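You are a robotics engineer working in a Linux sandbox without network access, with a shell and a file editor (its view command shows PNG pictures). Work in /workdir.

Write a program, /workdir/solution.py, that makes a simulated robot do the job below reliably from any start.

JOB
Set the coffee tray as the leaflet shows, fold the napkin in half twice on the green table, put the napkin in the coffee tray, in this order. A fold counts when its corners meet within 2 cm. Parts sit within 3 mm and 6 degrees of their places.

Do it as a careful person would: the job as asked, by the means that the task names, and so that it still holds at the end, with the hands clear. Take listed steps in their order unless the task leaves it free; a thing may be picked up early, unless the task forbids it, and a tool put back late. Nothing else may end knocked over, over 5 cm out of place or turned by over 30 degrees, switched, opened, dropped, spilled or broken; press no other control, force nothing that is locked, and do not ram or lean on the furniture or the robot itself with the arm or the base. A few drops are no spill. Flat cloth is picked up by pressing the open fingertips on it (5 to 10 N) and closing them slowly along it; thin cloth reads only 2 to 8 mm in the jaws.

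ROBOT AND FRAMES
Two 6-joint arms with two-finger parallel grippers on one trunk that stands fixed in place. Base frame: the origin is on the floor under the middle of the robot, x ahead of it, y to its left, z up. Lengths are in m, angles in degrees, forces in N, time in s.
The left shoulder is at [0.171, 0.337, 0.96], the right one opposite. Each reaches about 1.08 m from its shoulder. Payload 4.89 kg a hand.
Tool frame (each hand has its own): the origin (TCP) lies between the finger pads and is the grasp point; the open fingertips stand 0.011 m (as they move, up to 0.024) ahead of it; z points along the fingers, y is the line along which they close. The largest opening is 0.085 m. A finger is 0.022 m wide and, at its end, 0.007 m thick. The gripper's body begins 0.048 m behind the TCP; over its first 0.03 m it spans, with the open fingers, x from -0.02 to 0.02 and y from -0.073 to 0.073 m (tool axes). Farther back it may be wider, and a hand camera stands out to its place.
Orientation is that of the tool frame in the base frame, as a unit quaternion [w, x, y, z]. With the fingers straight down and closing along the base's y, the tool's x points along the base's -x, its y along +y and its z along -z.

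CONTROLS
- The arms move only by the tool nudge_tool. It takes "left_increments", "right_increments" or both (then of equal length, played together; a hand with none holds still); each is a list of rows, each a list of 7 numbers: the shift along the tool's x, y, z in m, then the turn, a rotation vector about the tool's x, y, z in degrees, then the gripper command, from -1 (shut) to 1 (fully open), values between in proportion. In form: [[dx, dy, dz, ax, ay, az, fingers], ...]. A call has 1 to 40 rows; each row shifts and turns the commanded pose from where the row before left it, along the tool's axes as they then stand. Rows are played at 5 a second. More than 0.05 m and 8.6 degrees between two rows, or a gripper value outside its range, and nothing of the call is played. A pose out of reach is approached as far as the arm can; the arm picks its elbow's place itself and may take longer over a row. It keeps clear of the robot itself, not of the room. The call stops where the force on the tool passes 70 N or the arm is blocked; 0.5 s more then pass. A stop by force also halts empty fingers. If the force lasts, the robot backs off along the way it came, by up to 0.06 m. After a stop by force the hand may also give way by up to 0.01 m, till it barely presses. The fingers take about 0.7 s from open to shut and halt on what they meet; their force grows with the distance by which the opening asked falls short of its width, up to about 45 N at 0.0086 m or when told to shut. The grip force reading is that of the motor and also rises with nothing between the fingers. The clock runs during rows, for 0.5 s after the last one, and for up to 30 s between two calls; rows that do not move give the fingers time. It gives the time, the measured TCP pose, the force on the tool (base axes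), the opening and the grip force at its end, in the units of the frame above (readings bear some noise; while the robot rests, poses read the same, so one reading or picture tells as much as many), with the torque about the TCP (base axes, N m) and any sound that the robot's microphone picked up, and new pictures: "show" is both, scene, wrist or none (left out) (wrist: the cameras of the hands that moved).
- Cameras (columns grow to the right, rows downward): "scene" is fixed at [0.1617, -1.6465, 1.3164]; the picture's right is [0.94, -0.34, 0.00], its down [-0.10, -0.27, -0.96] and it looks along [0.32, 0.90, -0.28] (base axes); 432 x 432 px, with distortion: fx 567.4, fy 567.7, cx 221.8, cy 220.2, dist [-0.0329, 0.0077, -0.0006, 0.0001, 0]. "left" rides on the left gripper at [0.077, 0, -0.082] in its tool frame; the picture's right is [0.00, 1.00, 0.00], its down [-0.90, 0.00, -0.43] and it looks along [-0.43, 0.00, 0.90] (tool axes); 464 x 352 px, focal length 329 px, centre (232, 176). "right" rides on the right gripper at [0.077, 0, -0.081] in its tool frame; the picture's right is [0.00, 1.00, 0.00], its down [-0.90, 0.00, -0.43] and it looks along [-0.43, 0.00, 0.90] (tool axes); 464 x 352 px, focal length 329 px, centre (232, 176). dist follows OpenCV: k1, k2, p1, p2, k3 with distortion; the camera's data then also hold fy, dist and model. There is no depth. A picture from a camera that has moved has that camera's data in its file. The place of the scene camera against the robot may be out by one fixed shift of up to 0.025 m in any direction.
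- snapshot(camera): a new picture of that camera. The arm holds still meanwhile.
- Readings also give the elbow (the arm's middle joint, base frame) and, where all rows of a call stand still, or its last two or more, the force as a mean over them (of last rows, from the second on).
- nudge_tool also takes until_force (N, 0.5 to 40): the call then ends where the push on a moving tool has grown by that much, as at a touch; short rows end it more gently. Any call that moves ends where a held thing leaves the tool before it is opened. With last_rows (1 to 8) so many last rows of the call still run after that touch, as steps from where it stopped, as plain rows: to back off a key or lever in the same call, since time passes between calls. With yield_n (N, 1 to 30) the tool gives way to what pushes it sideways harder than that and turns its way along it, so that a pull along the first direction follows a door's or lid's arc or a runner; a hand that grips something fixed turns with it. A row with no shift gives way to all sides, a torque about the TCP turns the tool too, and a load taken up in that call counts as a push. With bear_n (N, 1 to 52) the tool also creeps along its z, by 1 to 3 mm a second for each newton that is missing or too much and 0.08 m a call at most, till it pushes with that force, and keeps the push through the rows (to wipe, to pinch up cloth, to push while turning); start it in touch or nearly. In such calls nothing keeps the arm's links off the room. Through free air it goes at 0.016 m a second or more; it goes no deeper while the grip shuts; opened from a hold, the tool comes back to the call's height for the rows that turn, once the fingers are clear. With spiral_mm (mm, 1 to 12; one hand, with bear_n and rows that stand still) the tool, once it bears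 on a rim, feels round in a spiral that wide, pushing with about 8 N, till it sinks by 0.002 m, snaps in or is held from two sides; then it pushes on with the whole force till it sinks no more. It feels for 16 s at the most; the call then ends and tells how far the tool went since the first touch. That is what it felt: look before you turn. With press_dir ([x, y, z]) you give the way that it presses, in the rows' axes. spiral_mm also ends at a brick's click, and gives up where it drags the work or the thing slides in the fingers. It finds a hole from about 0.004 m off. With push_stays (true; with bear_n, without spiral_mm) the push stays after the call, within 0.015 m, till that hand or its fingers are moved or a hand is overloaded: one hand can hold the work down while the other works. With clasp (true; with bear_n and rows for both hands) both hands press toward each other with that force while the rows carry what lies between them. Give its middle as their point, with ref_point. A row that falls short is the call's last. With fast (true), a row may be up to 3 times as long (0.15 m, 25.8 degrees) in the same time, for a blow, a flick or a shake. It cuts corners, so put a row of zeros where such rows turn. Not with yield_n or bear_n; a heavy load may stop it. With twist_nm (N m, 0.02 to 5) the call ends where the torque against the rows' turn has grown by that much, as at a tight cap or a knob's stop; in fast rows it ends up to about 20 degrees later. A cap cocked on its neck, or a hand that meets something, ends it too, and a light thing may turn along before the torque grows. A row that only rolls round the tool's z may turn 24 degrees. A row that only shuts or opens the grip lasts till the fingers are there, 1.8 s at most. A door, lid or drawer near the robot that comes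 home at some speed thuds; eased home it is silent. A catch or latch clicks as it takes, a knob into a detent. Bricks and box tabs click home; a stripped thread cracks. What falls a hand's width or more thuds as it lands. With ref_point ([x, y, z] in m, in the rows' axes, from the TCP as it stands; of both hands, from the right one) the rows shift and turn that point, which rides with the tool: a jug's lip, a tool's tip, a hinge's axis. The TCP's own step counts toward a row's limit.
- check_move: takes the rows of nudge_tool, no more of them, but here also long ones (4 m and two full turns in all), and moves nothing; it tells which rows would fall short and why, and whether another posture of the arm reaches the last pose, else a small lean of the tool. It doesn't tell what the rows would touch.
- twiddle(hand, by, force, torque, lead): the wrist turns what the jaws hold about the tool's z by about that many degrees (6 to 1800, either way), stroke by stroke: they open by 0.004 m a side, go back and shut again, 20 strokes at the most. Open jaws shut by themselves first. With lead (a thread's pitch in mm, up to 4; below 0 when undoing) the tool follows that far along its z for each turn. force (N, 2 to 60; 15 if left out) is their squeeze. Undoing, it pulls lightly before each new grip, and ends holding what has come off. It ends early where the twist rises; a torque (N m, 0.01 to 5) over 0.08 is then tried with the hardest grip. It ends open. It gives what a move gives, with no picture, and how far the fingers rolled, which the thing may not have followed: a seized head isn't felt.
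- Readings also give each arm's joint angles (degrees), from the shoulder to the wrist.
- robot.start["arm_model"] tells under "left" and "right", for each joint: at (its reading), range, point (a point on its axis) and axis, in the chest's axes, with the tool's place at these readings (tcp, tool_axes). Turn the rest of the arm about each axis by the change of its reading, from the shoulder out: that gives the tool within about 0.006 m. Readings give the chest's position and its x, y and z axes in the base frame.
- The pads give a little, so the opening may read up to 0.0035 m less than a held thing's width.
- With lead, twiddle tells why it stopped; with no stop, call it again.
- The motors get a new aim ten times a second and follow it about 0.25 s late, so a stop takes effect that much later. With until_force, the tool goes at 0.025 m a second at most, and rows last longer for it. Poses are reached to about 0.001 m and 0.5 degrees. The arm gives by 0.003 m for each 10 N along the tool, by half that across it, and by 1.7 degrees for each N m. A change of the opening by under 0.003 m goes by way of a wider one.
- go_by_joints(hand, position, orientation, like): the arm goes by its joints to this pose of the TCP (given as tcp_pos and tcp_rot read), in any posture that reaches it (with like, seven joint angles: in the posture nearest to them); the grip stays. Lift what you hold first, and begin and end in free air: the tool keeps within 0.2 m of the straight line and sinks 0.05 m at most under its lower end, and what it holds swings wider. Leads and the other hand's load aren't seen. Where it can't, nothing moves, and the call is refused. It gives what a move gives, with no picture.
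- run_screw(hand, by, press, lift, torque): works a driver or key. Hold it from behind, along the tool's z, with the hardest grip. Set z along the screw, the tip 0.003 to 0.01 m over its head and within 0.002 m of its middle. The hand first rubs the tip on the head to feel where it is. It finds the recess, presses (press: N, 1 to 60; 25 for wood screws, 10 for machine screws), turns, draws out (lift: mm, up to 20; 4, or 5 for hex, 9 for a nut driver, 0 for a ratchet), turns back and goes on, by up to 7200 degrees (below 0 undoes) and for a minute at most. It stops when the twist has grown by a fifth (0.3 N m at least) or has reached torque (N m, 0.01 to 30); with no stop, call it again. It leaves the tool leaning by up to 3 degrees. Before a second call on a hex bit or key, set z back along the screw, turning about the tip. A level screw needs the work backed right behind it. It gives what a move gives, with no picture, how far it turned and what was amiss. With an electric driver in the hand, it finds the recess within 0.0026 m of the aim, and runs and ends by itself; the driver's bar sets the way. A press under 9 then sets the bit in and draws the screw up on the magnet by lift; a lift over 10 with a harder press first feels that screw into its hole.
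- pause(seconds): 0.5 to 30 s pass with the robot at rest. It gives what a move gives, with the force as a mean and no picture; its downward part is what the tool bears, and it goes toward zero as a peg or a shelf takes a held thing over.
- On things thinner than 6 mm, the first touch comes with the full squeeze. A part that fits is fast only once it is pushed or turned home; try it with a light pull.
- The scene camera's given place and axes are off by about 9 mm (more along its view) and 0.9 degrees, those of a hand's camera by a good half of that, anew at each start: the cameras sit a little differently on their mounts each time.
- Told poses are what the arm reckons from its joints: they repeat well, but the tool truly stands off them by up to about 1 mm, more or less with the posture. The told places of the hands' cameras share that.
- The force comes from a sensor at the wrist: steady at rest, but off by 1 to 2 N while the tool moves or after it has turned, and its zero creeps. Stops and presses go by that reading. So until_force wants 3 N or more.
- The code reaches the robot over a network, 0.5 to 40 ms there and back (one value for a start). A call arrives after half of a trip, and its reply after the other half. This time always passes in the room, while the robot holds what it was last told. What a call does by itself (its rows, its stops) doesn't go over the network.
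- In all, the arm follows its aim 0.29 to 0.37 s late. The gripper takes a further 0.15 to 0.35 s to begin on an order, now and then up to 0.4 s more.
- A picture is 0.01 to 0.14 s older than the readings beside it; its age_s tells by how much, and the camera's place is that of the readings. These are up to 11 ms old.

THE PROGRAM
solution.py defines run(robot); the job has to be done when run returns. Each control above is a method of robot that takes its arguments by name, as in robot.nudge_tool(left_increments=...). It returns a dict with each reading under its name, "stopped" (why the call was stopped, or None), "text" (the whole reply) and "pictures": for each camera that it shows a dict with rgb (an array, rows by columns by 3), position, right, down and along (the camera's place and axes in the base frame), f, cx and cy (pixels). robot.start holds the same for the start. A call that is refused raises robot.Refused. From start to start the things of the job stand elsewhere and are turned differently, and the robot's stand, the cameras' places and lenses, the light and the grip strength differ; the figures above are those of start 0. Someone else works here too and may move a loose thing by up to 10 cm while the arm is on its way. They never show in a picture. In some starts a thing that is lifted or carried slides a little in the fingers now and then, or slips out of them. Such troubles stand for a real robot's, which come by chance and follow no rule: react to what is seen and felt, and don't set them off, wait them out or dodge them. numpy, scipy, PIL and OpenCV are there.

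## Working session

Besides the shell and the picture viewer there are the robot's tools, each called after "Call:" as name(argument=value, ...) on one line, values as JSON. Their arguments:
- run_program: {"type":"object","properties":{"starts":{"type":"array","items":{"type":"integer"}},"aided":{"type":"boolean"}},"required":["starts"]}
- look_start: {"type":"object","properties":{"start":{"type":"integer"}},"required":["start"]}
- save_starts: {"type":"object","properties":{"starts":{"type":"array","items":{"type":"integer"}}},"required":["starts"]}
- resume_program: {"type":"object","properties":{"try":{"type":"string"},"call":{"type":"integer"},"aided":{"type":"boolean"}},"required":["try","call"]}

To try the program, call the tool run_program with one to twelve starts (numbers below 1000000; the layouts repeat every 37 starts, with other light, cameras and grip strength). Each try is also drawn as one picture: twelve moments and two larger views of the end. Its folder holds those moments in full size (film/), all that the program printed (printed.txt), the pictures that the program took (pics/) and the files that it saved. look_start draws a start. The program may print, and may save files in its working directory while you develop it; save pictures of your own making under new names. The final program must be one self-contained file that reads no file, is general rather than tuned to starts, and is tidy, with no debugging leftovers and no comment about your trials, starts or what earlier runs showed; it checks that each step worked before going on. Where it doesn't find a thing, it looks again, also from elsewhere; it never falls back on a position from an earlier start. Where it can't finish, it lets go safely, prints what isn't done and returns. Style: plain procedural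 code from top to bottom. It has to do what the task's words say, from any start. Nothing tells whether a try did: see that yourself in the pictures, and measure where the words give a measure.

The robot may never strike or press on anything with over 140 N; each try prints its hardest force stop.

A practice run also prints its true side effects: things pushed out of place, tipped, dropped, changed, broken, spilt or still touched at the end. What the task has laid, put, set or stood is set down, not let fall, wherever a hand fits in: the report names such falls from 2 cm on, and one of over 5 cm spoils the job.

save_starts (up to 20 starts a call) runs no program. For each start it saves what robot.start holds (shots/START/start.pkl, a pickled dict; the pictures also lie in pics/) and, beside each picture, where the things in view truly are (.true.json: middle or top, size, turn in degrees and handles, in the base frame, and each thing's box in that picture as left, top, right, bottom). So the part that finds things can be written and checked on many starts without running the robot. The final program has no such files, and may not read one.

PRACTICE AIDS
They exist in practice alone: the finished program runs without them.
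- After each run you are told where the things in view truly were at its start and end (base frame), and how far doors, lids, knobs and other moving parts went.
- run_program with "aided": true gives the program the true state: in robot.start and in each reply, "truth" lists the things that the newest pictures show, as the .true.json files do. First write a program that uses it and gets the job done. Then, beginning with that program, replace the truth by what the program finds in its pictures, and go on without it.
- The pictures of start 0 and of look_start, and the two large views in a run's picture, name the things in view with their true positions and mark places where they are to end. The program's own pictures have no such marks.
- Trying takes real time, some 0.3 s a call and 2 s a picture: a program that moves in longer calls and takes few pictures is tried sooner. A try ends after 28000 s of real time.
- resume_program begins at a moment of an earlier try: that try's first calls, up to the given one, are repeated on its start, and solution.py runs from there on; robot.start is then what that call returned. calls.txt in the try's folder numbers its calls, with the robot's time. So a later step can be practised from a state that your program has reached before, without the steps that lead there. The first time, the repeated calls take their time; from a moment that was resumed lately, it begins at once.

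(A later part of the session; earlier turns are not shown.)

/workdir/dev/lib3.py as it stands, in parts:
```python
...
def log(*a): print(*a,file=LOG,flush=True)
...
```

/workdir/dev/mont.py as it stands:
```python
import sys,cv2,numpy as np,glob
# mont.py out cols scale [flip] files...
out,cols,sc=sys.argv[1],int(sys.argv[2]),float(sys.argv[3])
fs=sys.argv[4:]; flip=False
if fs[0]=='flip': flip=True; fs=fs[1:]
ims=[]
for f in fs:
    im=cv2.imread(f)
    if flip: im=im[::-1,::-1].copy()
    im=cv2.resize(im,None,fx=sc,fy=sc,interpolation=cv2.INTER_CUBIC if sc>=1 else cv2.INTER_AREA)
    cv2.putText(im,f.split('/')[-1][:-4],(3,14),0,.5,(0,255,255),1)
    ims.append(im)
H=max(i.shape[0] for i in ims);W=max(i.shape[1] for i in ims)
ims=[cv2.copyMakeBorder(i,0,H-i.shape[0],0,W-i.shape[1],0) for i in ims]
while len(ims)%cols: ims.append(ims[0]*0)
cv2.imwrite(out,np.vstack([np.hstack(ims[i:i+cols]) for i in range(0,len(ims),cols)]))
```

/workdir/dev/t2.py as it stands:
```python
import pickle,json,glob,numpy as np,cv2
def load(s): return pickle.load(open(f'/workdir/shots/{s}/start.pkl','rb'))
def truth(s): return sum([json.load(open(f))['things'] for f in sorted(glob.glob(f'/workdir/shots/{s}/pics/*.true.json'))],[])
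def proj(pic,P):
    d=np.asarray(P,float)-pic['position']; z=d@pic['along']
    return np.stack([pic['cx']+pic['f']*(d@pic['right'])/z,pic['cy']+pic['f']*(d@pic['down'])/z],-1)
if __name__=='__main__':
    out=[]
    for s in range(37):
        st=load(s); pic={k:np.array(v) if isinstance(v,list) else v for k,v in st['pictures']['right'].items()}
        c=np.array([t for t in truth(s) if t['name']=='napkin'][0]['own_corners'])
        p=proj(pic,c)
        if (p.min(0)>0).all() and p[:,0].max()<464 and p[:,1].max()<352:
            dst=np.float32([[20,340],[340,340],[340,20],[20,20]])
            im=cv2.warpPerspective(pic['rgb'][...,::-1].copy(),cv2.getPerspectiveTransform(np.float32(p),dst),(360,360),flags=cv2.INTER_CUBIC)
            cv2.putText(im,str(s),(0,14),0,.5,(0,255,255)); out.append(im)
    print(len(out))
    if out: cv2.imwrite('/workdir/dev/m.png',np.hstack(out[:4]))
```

View /workdir/dev/m.png

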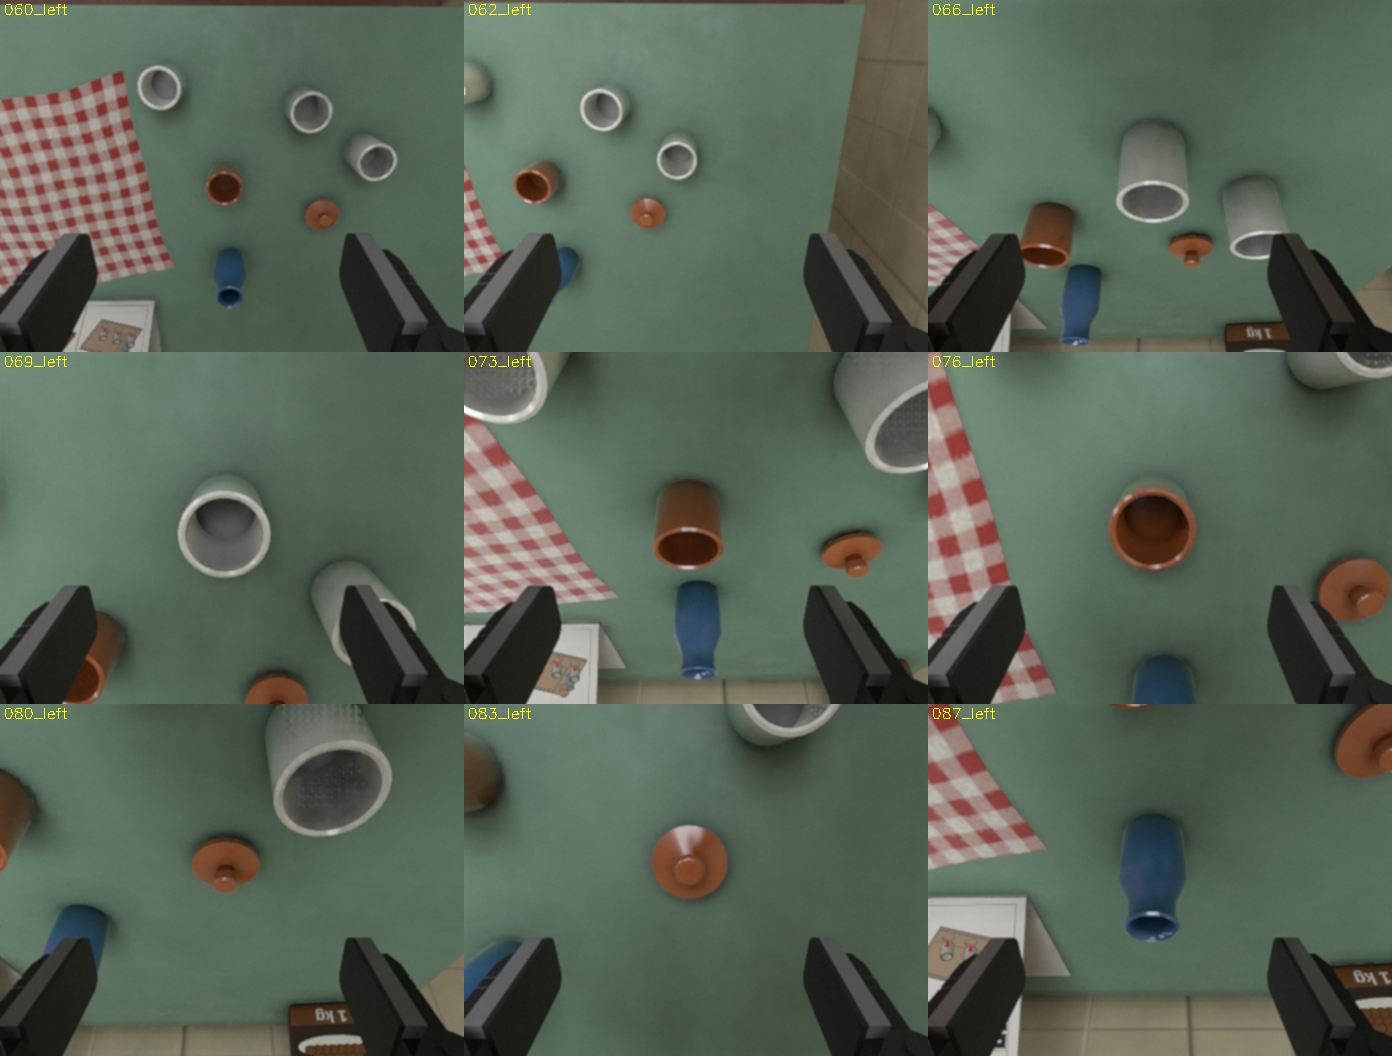

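```bash
cd /workdir; cat > dev/t4.py <<'E'
import sys; sys.path.insert(0,'dev')
from t2 import *
A=np.array
for s in range(37):
    T=truth(s); seen=set(); out=[]
    for t in T:
        k=(t['name'],tuple(t.get('centre',t.get('top',[]))))
        if k in seen: continue
        seen.add(k)
        if t['name']=='napkin': nap=A(t['own_corners'])
        if t['name']=='coffee tray' and 'centre' in t: tr=A(t['centre'])
        if t['name'] in('coffee beaker','sugar pot','sugar pot lid','milk carafe'): out.append((t['name'].split()[-1][0],t['centre'][:2]))
    print(s,tr[:2],'napx',nap[:,0].min().round(2),nap[:,0].max().round(2),'gap',(nap[:,1].min()-tr[1]-.143).round(3),((nap[1,1]+nap[2,1])/2-tr[1]-.143).round(3),'L',nap[:,1].max().round(2),' '.join('%s%.2f,%.2f'%(n,*p) for n,p in out))
print(set(t['name'] for s in range(37) for t in truth(s)))
print([t for t in truth(13) if t['name']=='green table'][:1],[t for t in truth(17) if t['name']=='green table'][:1])
E
python dev/t4.py
```

```text
0 [ 0.76 -0.38] napx 0.65 1.0 gap 0.026 0.05 L 0.13 b0.75,0.40 b0.67,0.14 b0.69,0.32 p0.79,0.21 l0.85,0.36 c0.93,0.22
1 [ 0.81 -0.38] napx 0.66 0.98 gap 0.021 0.032 L 0.11 b0.76,0.15 b0.79,0.40 b0.96,0.27 p0.66,0.31 l0.87,0.15 c0.79,0.24
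2 [ 0.81 -0.28] napx 0.64 0.96 gap 0.027 0.03 L 0.2 b0.77,0.38 b0.73,0.30 b0.89,0.44 p0.98,0.38 l0.85,0.25 c0.78,0.46
3 [ 0.76 -0.43] napx 0.66 0.98 gap 0.021 0.027 L 0.05 b0.67,0.15 b0.81,0.13 b0.70,0.28 p0.88,0.32 l0.78,0.40 c0.94,0.14
4 [ 0.76 -0.28] napx 0.6 0.93 gap 0.017 0.027 L 0.2 b0.88,0.40 b0.67,0.36 b0.70,0.25 p0.79,0.25 l0.72,0.57 c0.72,0.44
5 [ 0.76 -0.28] napx 0.64 0.96 gap 0.036 0.047 L 0.22 b0.72,0.30 b0.68,0.42 b0.93,0.30 p0.80,0.24 l0.84,0.39 c0.69,0.54
6 [ 0.76 -0.33] napx 0.6 0.91 gap 0.02 0.021 L 0.14 b0.77,0.45 b0.77,0.21 b0.66,0.21 p0.94,0.26 l0.64,0.41 c0.82,0.33
7 [ 0.81 -0.33] napx 0.68 0.99 gap 0.02 0.021 L 0.14 b0.70,0.23 b1.02,0.41 b0.69,0.35 p0.83,0.21 l0.89,0.35 c0.80,0.47
8 [ 0.81 -0.28] napx 0.67 0.97 gap 0.024 0.027 L 0.2 b0.81,0.33 b0.68,0.33 b0.69,0.54 p0.69,0.25 l0.82,0.47 c0.74,0.42
9 [ 0.76 -0.33] napx 0.62 0.94 gap 0.039 0.043 L 0.16 b0.64,0.37 b0.71,0.28 b0.73,0.21 p0.85,0.25 l0.77,0.46 c0.87,0.41
10 [ 0.76 -0.43] napx 0.62 0.94 gap 0.039 0.043 L 0.06 b0.79,0.40 b0.71,0.20 b0.71,0.36 p0.63,0.27 l0.70,0.10 c0.88,0.17
11 [ 0.76 -0.28] napx 0.58 0.9 gap 0.017 0.019 L 0.19 b0.64,0.26 b0.61,0.38 b0.70,0.51 p0.80,0.39 l0.81,0.52 c0.74,0.27
12 [ 0.76 -0.38] napx 0.6 0.92 gap 0.024 0.025 L 0.09 b0.74,0.20 b0.85,0.20 b0.66,0.27 p0.80,0.38 l0.77,0.50 c0.64,0.16
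13 [ 0.86 -0.28] napx 0.76 1.07 gap 0.039 0.047 L 0.22 b0.81,0.55 b0.90,0.30 b0.84,0.41 p0.92,0.58 l0.76,0.24 c0.99,0.40
14 [ 0.76 -0.43] napx 0.61 0.92 gap 0.034 0.037 L 0.06 b0.64,0.21 b0.75,0.16 b0.67,0.33 p0.94,0.14 l0.78,0.42 c0.62,0.10
15 [ 0.76 -0.33] napx 0.61 0.91 gap 0.056 0.057 L 0.17 b0.76,0.24 b0.63,0.32 b0.71,0.48 p1.00,0.29 l0.64,0.22 c0.74,0.39
16 [ 0.76 -0.43] napx 0.59 0.93 gap 0.021 0.044 L 0.08 b0.67,0.12 b0.77,0.24 b0.83,0.43 p0.94,0.34 l0.68,0.40 c0.87,0.16
17 [ 0.76 -0.23] napx 0.63 0.94 gap 0.026 0.026 L 0.24 b0.67,0.36 b0.91,0.31 b0.78,0.41 p0.79,0.56 l0.70,0.59 c0.78,0.33
18 [ 0.76 -0.33] napx 0.61 0.94 gap 0.023 0.03 L 0.15 b0.87,0.32 b0.67,0.24 b0.79,0.20 p0.76,0.32 l0.76,0.43 c0.63,0.35
19 [ 0.76 -0.43] napx 0.65 0.97 gap 0.019 0.021 L 0.04 b0.81,0.13 b0.69,0.13 b0.59,0.18 p0.68,0.33 l0.86,0.26 c0.76,0.24
20 [ 0.76 -0.28] napx 0.63 0.94 gap 0.015 0.018 L 0.19 b0.86,0.25 b0.67,0.44 b0.75,0.46 p0.67,0.29 l0.78,0.24 c0.85,0.39
21 [ 0.76 -0.28] napx 0.64 0.99 gap 0.028 0.05 L 0.23 b0.76,0.42 b0.62,0.26 b0.73,0.53 p0.88,0.37 l0.94,0.51 c0.77,0.31
22 [ 0.76 -0.33] napx 0.67 1.0 gap 0.021 0.034 L 0.16 b0.82,0.24 b0.97,0.39 b0.78,0.48 p0.68,0.31 l0.90,0.31 c0.77,0.32
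23 [ 0.76 -0.33] napx 0.62 0.94 gap 0.039 0.043 L 0.16 b0.91,0.30 b0.84,0.39 b0.65,0.26 p0.82,0.23 l0.68,0.45 c0.75,0.36
24 [ 0.76 -0.43] napx 0.6 0.92 gap 0.025 0.034 L 0.06 b0.70,0.21 b0.61,0.18 b0.92,0.21 p0.64,0.33 l0.84,0.40 c0.69,0.13
25 [ 0.76 -0.43] napx 0.63 0.94 gap 0.023 0.024 L 0.04 b0.59,0.15 b0.68,0.26 b0.69,0.09 p0.82,0.09 l0.70,0.38 c0.83,0.21
26 [ 0.76 -0.43] napx 0.62 0.93 gap 0.021 0.024 L 0.04 b0.79,0.12 b0.88,0.10 b0.68,0.37 p0.64,0.09 l0.83,0.34 c0.71,0.23
27 [ 0.76 -0.33] napx 0.59 0.92 gap 0.045 0.053 L 0.18 b0.65,0.30 b0.58,0.20 b0.85,0.22 p0.91,0.36 l0.81,0.36 c0.70,0.20
28 [ 0.76 -0.33] napx 0.64 0.95 gap 0.03 0.032 L 0.15 b0.76,0.21 b0.65,0.23 b0.63,0.30 p0.85,0.22 l0.91,0.33 c0.94,0.43
29 [ 0.81 -0.28] napx 0.65 0.97 gap 0.039 0.046 L 0.22 b0.78,0.25 b0.69,0.39 b0.88,0.44 p0.96,0.29 l0.71,0.48 c0.77,0.36
30 [ 0.76 -0.38] napx 0.59 0.92 gap 0.023 0.029 L 0.1 b0.91,0.22 b0.75,0.18 b0.84,0.43 p0.65,0.20 l0.64,0.30 c0.77,0.28
31 [ 0.76 -0.23] napx 0.66 0.97 gap 0.031 0.04 L 0.26 b0.65,0.30 b0.78,0.36 b0.76,0.45 p0.63,0.40 l0.86,0.54 c0.90,0.32
32 [ 0.76 -0.43] napx 0.62 0.95 gap 0.019 0.028 L 0.05 b0.84,0.37 b0.89,0.12 b0.68,0.31 p0.71,0.43 l0.84,0.22 c0.74,0.10
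33 [ 0.76 -0.33] napx 0.61 0.94 gap 0.017 0.028 L 0.15 b0.68,0.29 b0.87,0.33 b0.76,0.35 p0.70,0.20 l0.80,0.46 c0.84,0.21
34 [ 0.76 -0.33] napx 0.64 0.96 gap 0.016 0.023 L 0.14 b0.73,0.21 b0.74,0.31 b0.73,0.44 p0.98,0.29 l0.94,0.42 c0.61,0.35
35 [ 0.76 -0.33] napx 0.65 1.0 gap 0.046 0.064 L 0.19 b0.85,0.48 b0.66,0.26 b0.67,0.37 p0.79,0.30 l0.89,0.24 c0.66,0.52
36 [ 0.76 -0.33] napx 0.64 0.96 gap 0.024 0.035 L 0.16 b0.70,0.30 b0.60,0.29 b0.69,0.42 p0.63,0.20 l0.89,0.33 c0.77,0.22
{'sugar pot lid', 'milk carafe', 'coffee beaker', 'green table', 'napkin', 'sugar pot', 'coffee tray'}
[{'name': 'green table', 'top': [1.035, 0.03, 0.74], 'size': [1.38, 0.7], 'yaw': -90.0}] [{'name': 'green table', 'top': [0.935, 0.08, 0.74], 'size': [1.38, 0.7], 'yaw': -90.0}]
```

View /workdir/start0/pics/000_scene.png

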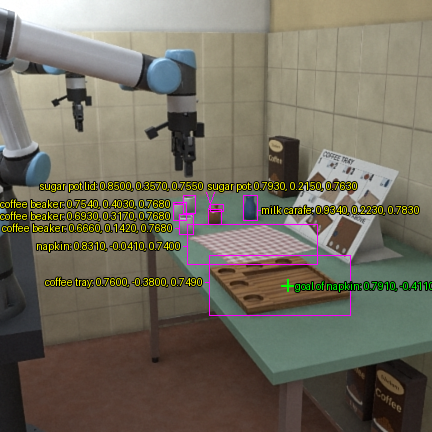

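```bash
cd /workdir; cat runs/*/log.txt | grep stopped | sed 's/[0-9.]\+/N/g' | sort | uniq -c; ls runs/020_start0; cat runs/020_start0/calls.txt | head -8; grep RES runs/020_start0/log.txt; python - <<'E'
import pickle
st=pickle.load(open('shots/0/start.pkl','rb'))
print(st.keys()); print(st['text'][:1500]); print(st['arm_model']['right']); print({k:v for k,v in st['pictures']['right'].items() if k!='rgb'})
E
```

```text
      9 RES ERR RuntimeError('short') ['    return play({h:[(p+(pN-p)*t,R@RotNfrom_rotvec(rv*t)Nas_matrix(),wN+(w-wN)*t) for t in [*(npNarange(N,n+N)/n)]+[N]*hold] for h,(p,R,wN,pN,rv,w) in fullNitems()},**kw)', '  File "solutionNpy", line N, in play', "    if e>N and not r['stopped'] and 'bear_n' not in kw: raise RuntimeError('short')", '                                                          ^^^^^^^^^^^^^^^^^^^^^^^^^^^', 'RuntimeError: short']
      1 stopped stopped in row N (left hand): the force on the tool passed its limit a
      3 stopped stopped in row N (left hand): the held thing left the tool; the comman
      1 stopped stopped in row N (left hand): the held thing left the tool; the commanded pose is now the measured one
      1 stopped stopped in row N (right hand): the arm was blocked (forearm on somethi
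      3 stopped stopped in row N (right hand): the force on the tool passed its limit 
      3 stopped stopped in row N (right hand): the held thing left the tool; the comm
      6 stopped stopped in row N (right hand): the held thing left the tool; the comma
      5 stopped stopped in row N (right hand): the held thing left the tool; the commanded pose is now the measured one
calls.txt
film
film.png
log.txt
pics
printed.txt
solution.py
1 1.3 s nudge_tool
2 3.5 s nudge_tool
3 3.5 s snapshot
4 6.2 s nudge_tool
5 6.2 s snapshot
6 10.2 s nudge_tool
7 10.2 s snapshot
8 12.9 s nudge_tool
RES settle [[-0.2, 0.9, 0.1, -0.11, -0.34, -0.34], [0.4, -0.3, 0.2, 0.11, 0.11, 0.23], [-0.5, 0.1, 0.3, 0.11, 0.11, -0.34], [0.4, -0.2, -0.5, -0.11, -0.34, 0.23]]
RES settle [[-0.8, 0.7, -0.4, 0.0, 0.23, 0.23], [0.8, -1.0, -0.1, 0.11, 0.11, -0.34], [-0.2, 0.6, 0.0, -0.11, -0.34, 0.34], [-0.5, -0.4, 0.1, 0.11, 0.11, -0.34]]
RES settle [[0.1, 0.6, 0.1, -0.23, 0.23, 0.23], [-0.1, 0.7, 0.2, -0.23, 0.0, 0.11], [0.5, -0.8, 0.3, 0.34, -0.23, -0.34], [-0.4, -0.4, 0.3, -0.23, -0.11, 0.11]]
dict_keys(['stopped', 'text', 'time', 'left_tcp_pos', 'left_tcp_rot', 'left_ft_force', 'left_moment', 'left_gripper_width', 'left_grasp_force', 'left_joint angles', 'left_elbow', 'right_tcp_pos', 'right_tcp_rot', 'right_ft_force', 'right_moment', 'right_gripper_width', 'right_grasp_force', 'right_joint angles', 'right_elbow', 'chest position', 'chest axes', 'pictures', 'arm_model'])
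time: 0.0
left_tcp_pos: [0.3798, 0.6245, 1.0537]
left_tcp_rot: [0.0, 0.0, 1.0, 0.0]
left_ft_force: [0.0, 0.0, 0.0]
left_moment: [0.0, 0.0, 0.0]
left_gripper_width: 0.0853
left_grasp_force: 0.1
left_joint angles: [-53.2, -17.9, 0.0, 118.0, 100.1, 90.0, -53.2]
left_elbow: [-0.0131, 0.3109, 1.3641]
right_tcp_pos: [0.5523, -0.246, 1.0392]
right_tcp_rot: [-0.001, 0.0, 1.0, 0.0]
right_ft_force: [0.0, 0.0, 0.0]
right_moment: [0.0, 0.0, 0.0]
right_gripper_width: 0.0853
right_grasp_force: 0.1
right_joint angles: [4.6, 3.6, 0.0, 101.6, 105.1, 90.0, 4.7]
right_elbow: [0.0861, -0.411, 1.3841]
chest position: [-0.0, -0.0, 0.9599]
chest axes: [[1.0, 0.0, 0.0], [0.0, 1.0, 0.0], [0.0, 0.0, 1.0]]
{'at': [4.64, 3.6, 0.0, 101.59, 105.1, 90.01, 4.68], 'range': [[-170.0, 170.0], [-95.0, 112.0], [0.0, 0.0], [2.0, 164.0], [-66.0, 273.0], [-170.0, 170.0], [-175.0, 175.0]], 'point': [[0.06, -0.42, 0.0], [0.0488, -0.2825, 0.0], [0.0488, -0.2825, 0.0], [0.0861, -0.4109, 0.4242], [0.4631, -0.3803, 0.3214], [0.4529, -0.2537, 0.3214], [0.5524, -0.2456, 0.2213]], 'axis': [[0.0, 0.0, 1.0], [-0.0809, 0.9967, 0.0], [0.0, 0.0, 0.0], [-0.0809, 0.9967, 0.0], [0.0809, -0.9967, 0.0], [-0.9967, -0.0809, 0.0015], [-0.0015, -0.0002, -1.0]], 'slides': [False, False, False, False, False, False, False], 'tcp': [0.5522, -0.2457, 0.0792], 'tool_axes': [[-1.0, 0.0006, 0.0015], [0.0006, 1.0, -0.0002], [-0.0015, -0.0002, -1.0]]}
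{'position': array([ 0.4743, -0.2449,  1.1208]), 'right': array([ 0.001 ,  1.    , -0.0014]), 'down': array([ 9.037e-01, -4.000e-04,  4.282e-01]), 'along': array([ 0.4282, -0.0017, -0.9037]), 'f': 329.4, 'cx': 232.0, 'cy': 176.0, 'age_s': 0.021}
```

```bash
cd /workdir; python dev/mont.py dev/m.png 3 1 $(ls runs/020_start5/pics/*right.png | tail -9)
```

```text
(no output)
```

View /workdir/dev/m.png

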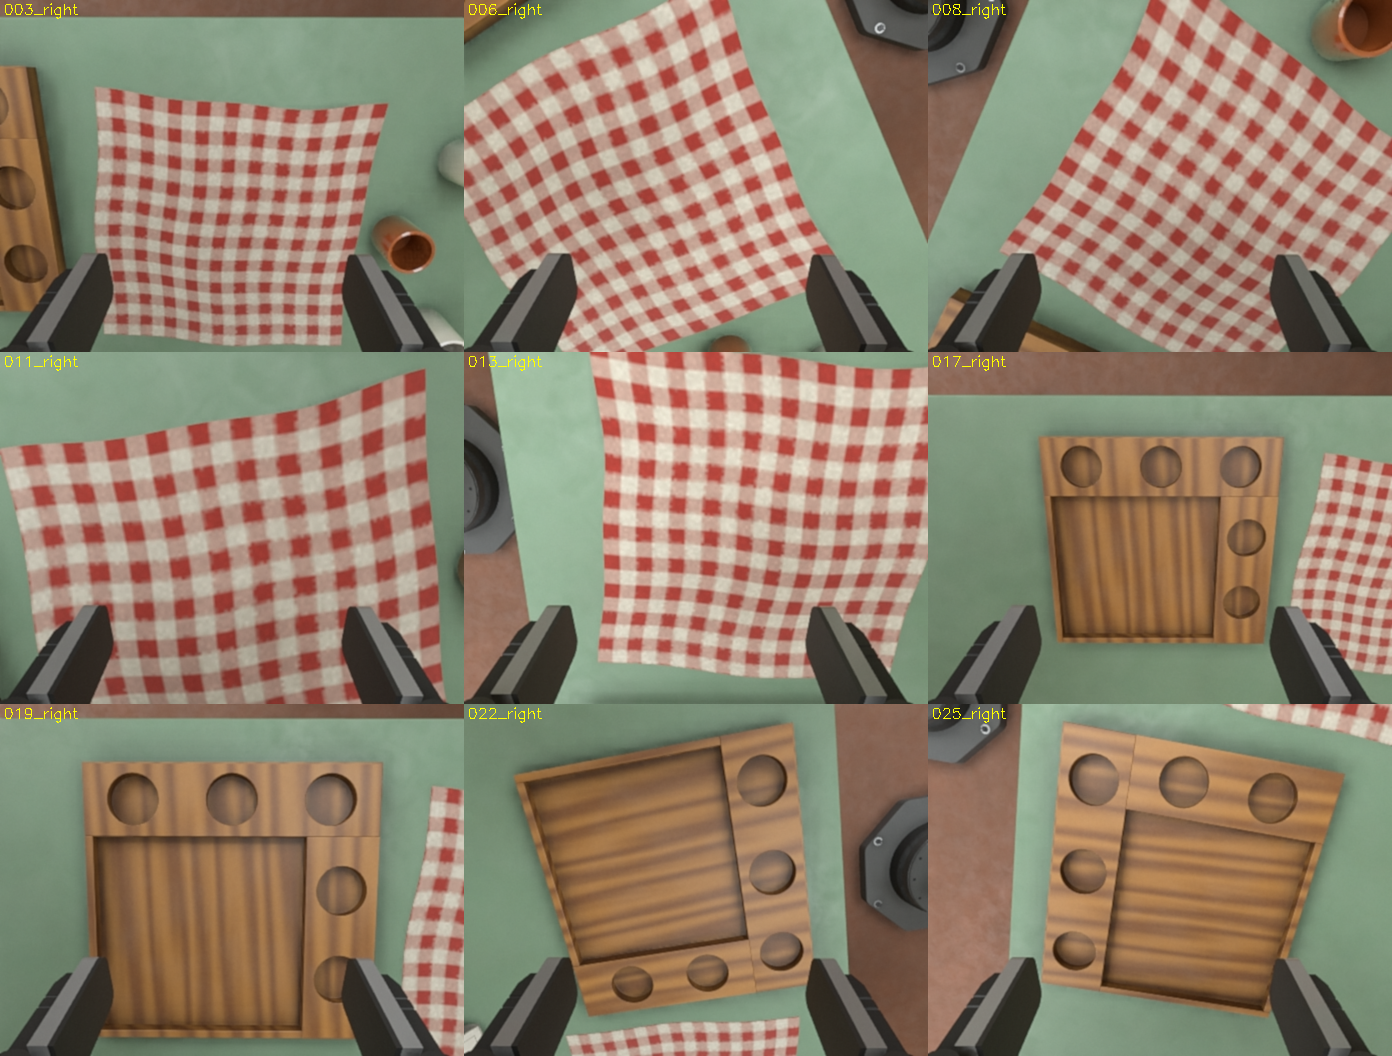

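```bash
cd /workdir; cat > dev/t5.py <<'E'
import sys; sys.path.insert(0,'dev')
from t2 import *; from u import pic
A=np.array
def feat(rgb):
    L=np.log(rgb.astype(np.float32)+4); a=L[...,0]-L[...,1]; b=L[...,2]-L[...,1]
    g=(a<-.1)&(b<-.02)&(b>-.45)&(a>-.6)&(rgb[...,1]>50)
    return np.stack([a-np.median(a[g]),b-np.median(b[g]),L[...,1]-np.median(L[...,1][g])],-1),[np.median(a[g]),np.median(b[g]),np.median(rgb[...,1][g]),g.mean()]
for s in range(0,37,2):
    st=load(s); print(s,A(feat(st['pictures']['right']['rgb'])[1]).round(2),A(feat(st['pictures']['left']['rgb'])[1]).round(2))
ims=[]
for f in ['runs/020_start0/pics/060_left.png','runs/020_start0/pics/087_left.png','runs/020_start5/pics/017_right.png',sorted(glob.glob('runs/020_start17/pics/*left.png'))[6]]:
    p=pic(f); F,_=feat(p['rgb'])
    ims.append(np.hstack([p['rgb'][...,::-1]]+[cv2.applyColorMap(np.uint8(np.clip(x,0,1)*255),cv2.COLORMAP_TURBO) for x in (F[...,0]/1.5+.2,F[...,1]/1.5+.5)]))
cv2.imwrite('dev/m.png',np.vstack(ims))
E
python dev/t5.py
```

```text
0 [-2.2e-01 -9.0e-02  1.3e+02  2.6e-01] [-2.00e-01 -1.50e-01  1.63e+02  1.40e-01]
2 [ -0.16  -0.13 125.     0.28] [-1.90e-01 -1.30e-01  1.44e+02  4.70e-01]
4 [ -0.12  -0.22 101.     0.33] [ -0.16  -0.2  112.     0.54]
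6 [ -0.17  -0.21 112.     0.19] [ -0.18  -0.24 102.     0.58]
8 [ -0.13  -0.2  107.     0.21] [-2.00e-01 -1.50e-01  1.36e+02  9.00e-02]
10 [-1.20e-01 -1.50e-01  1.36e+02  2.60e-01] [-2.2e-01 -1.2e-01  1.7e+02  4.0e-01]
12 [-2.20e-01 -8.00e-02  1.16e+02  3.40e-01] [-2.00e-01 -1.20e-01  1.26e+02  6.40e-01]
14 [-2.20e-01 -9.00e-02  1.56e+02  2.20e-01] [-2.20e-01 -1.30e-01  1.53e+02  4.10e-01]
16 [ -0.15  -0.16 137.     0.2 ] [-2.00e-01 -1.50e-01  1.48e+02  1.40e-01]
18 [ -0.18  -0.19 124.     0.22] [ -0.13  -0.19 112.     0.48]
20 [ -0.16  -0.19 128.     0.23] [ -0.21  -0.15 128.     0.35]
22 [-1.40e-01 -1.90e-01  1.42e+02  3.90e-01] [ -0.19  -0.18 172.     0.47]
24 [ -0.17  -0.13 127.     0.26] [ -0.14  -0.17 111.     0.36]
26 [-1.90e-01 -1.20e-01  1.37e+02  2.60e-01] [ -0.18  -0.16 123.     0.79]
28 [ -0.17  -0.16 135.     0.24] [ -0.16  -0.19 128.     0.45]
30 [ -0.18  -0.15 150.     0.21] [ -0.2   -0.13 128.     0.48]
32 [ -0.17  -0.15 120.     0.24] [-1.50e-01 -1.70e-01  1.53e+02  1.00e-01]
34 [-2.20e-01 -1.10e-01  1.39e+02  3.90e-01] [ -0.24  -0.13 126.     0.54]
36 [ -0.15  -0.19 127.     0.25] [ -0.11  -0.26 101.     0.37]
```

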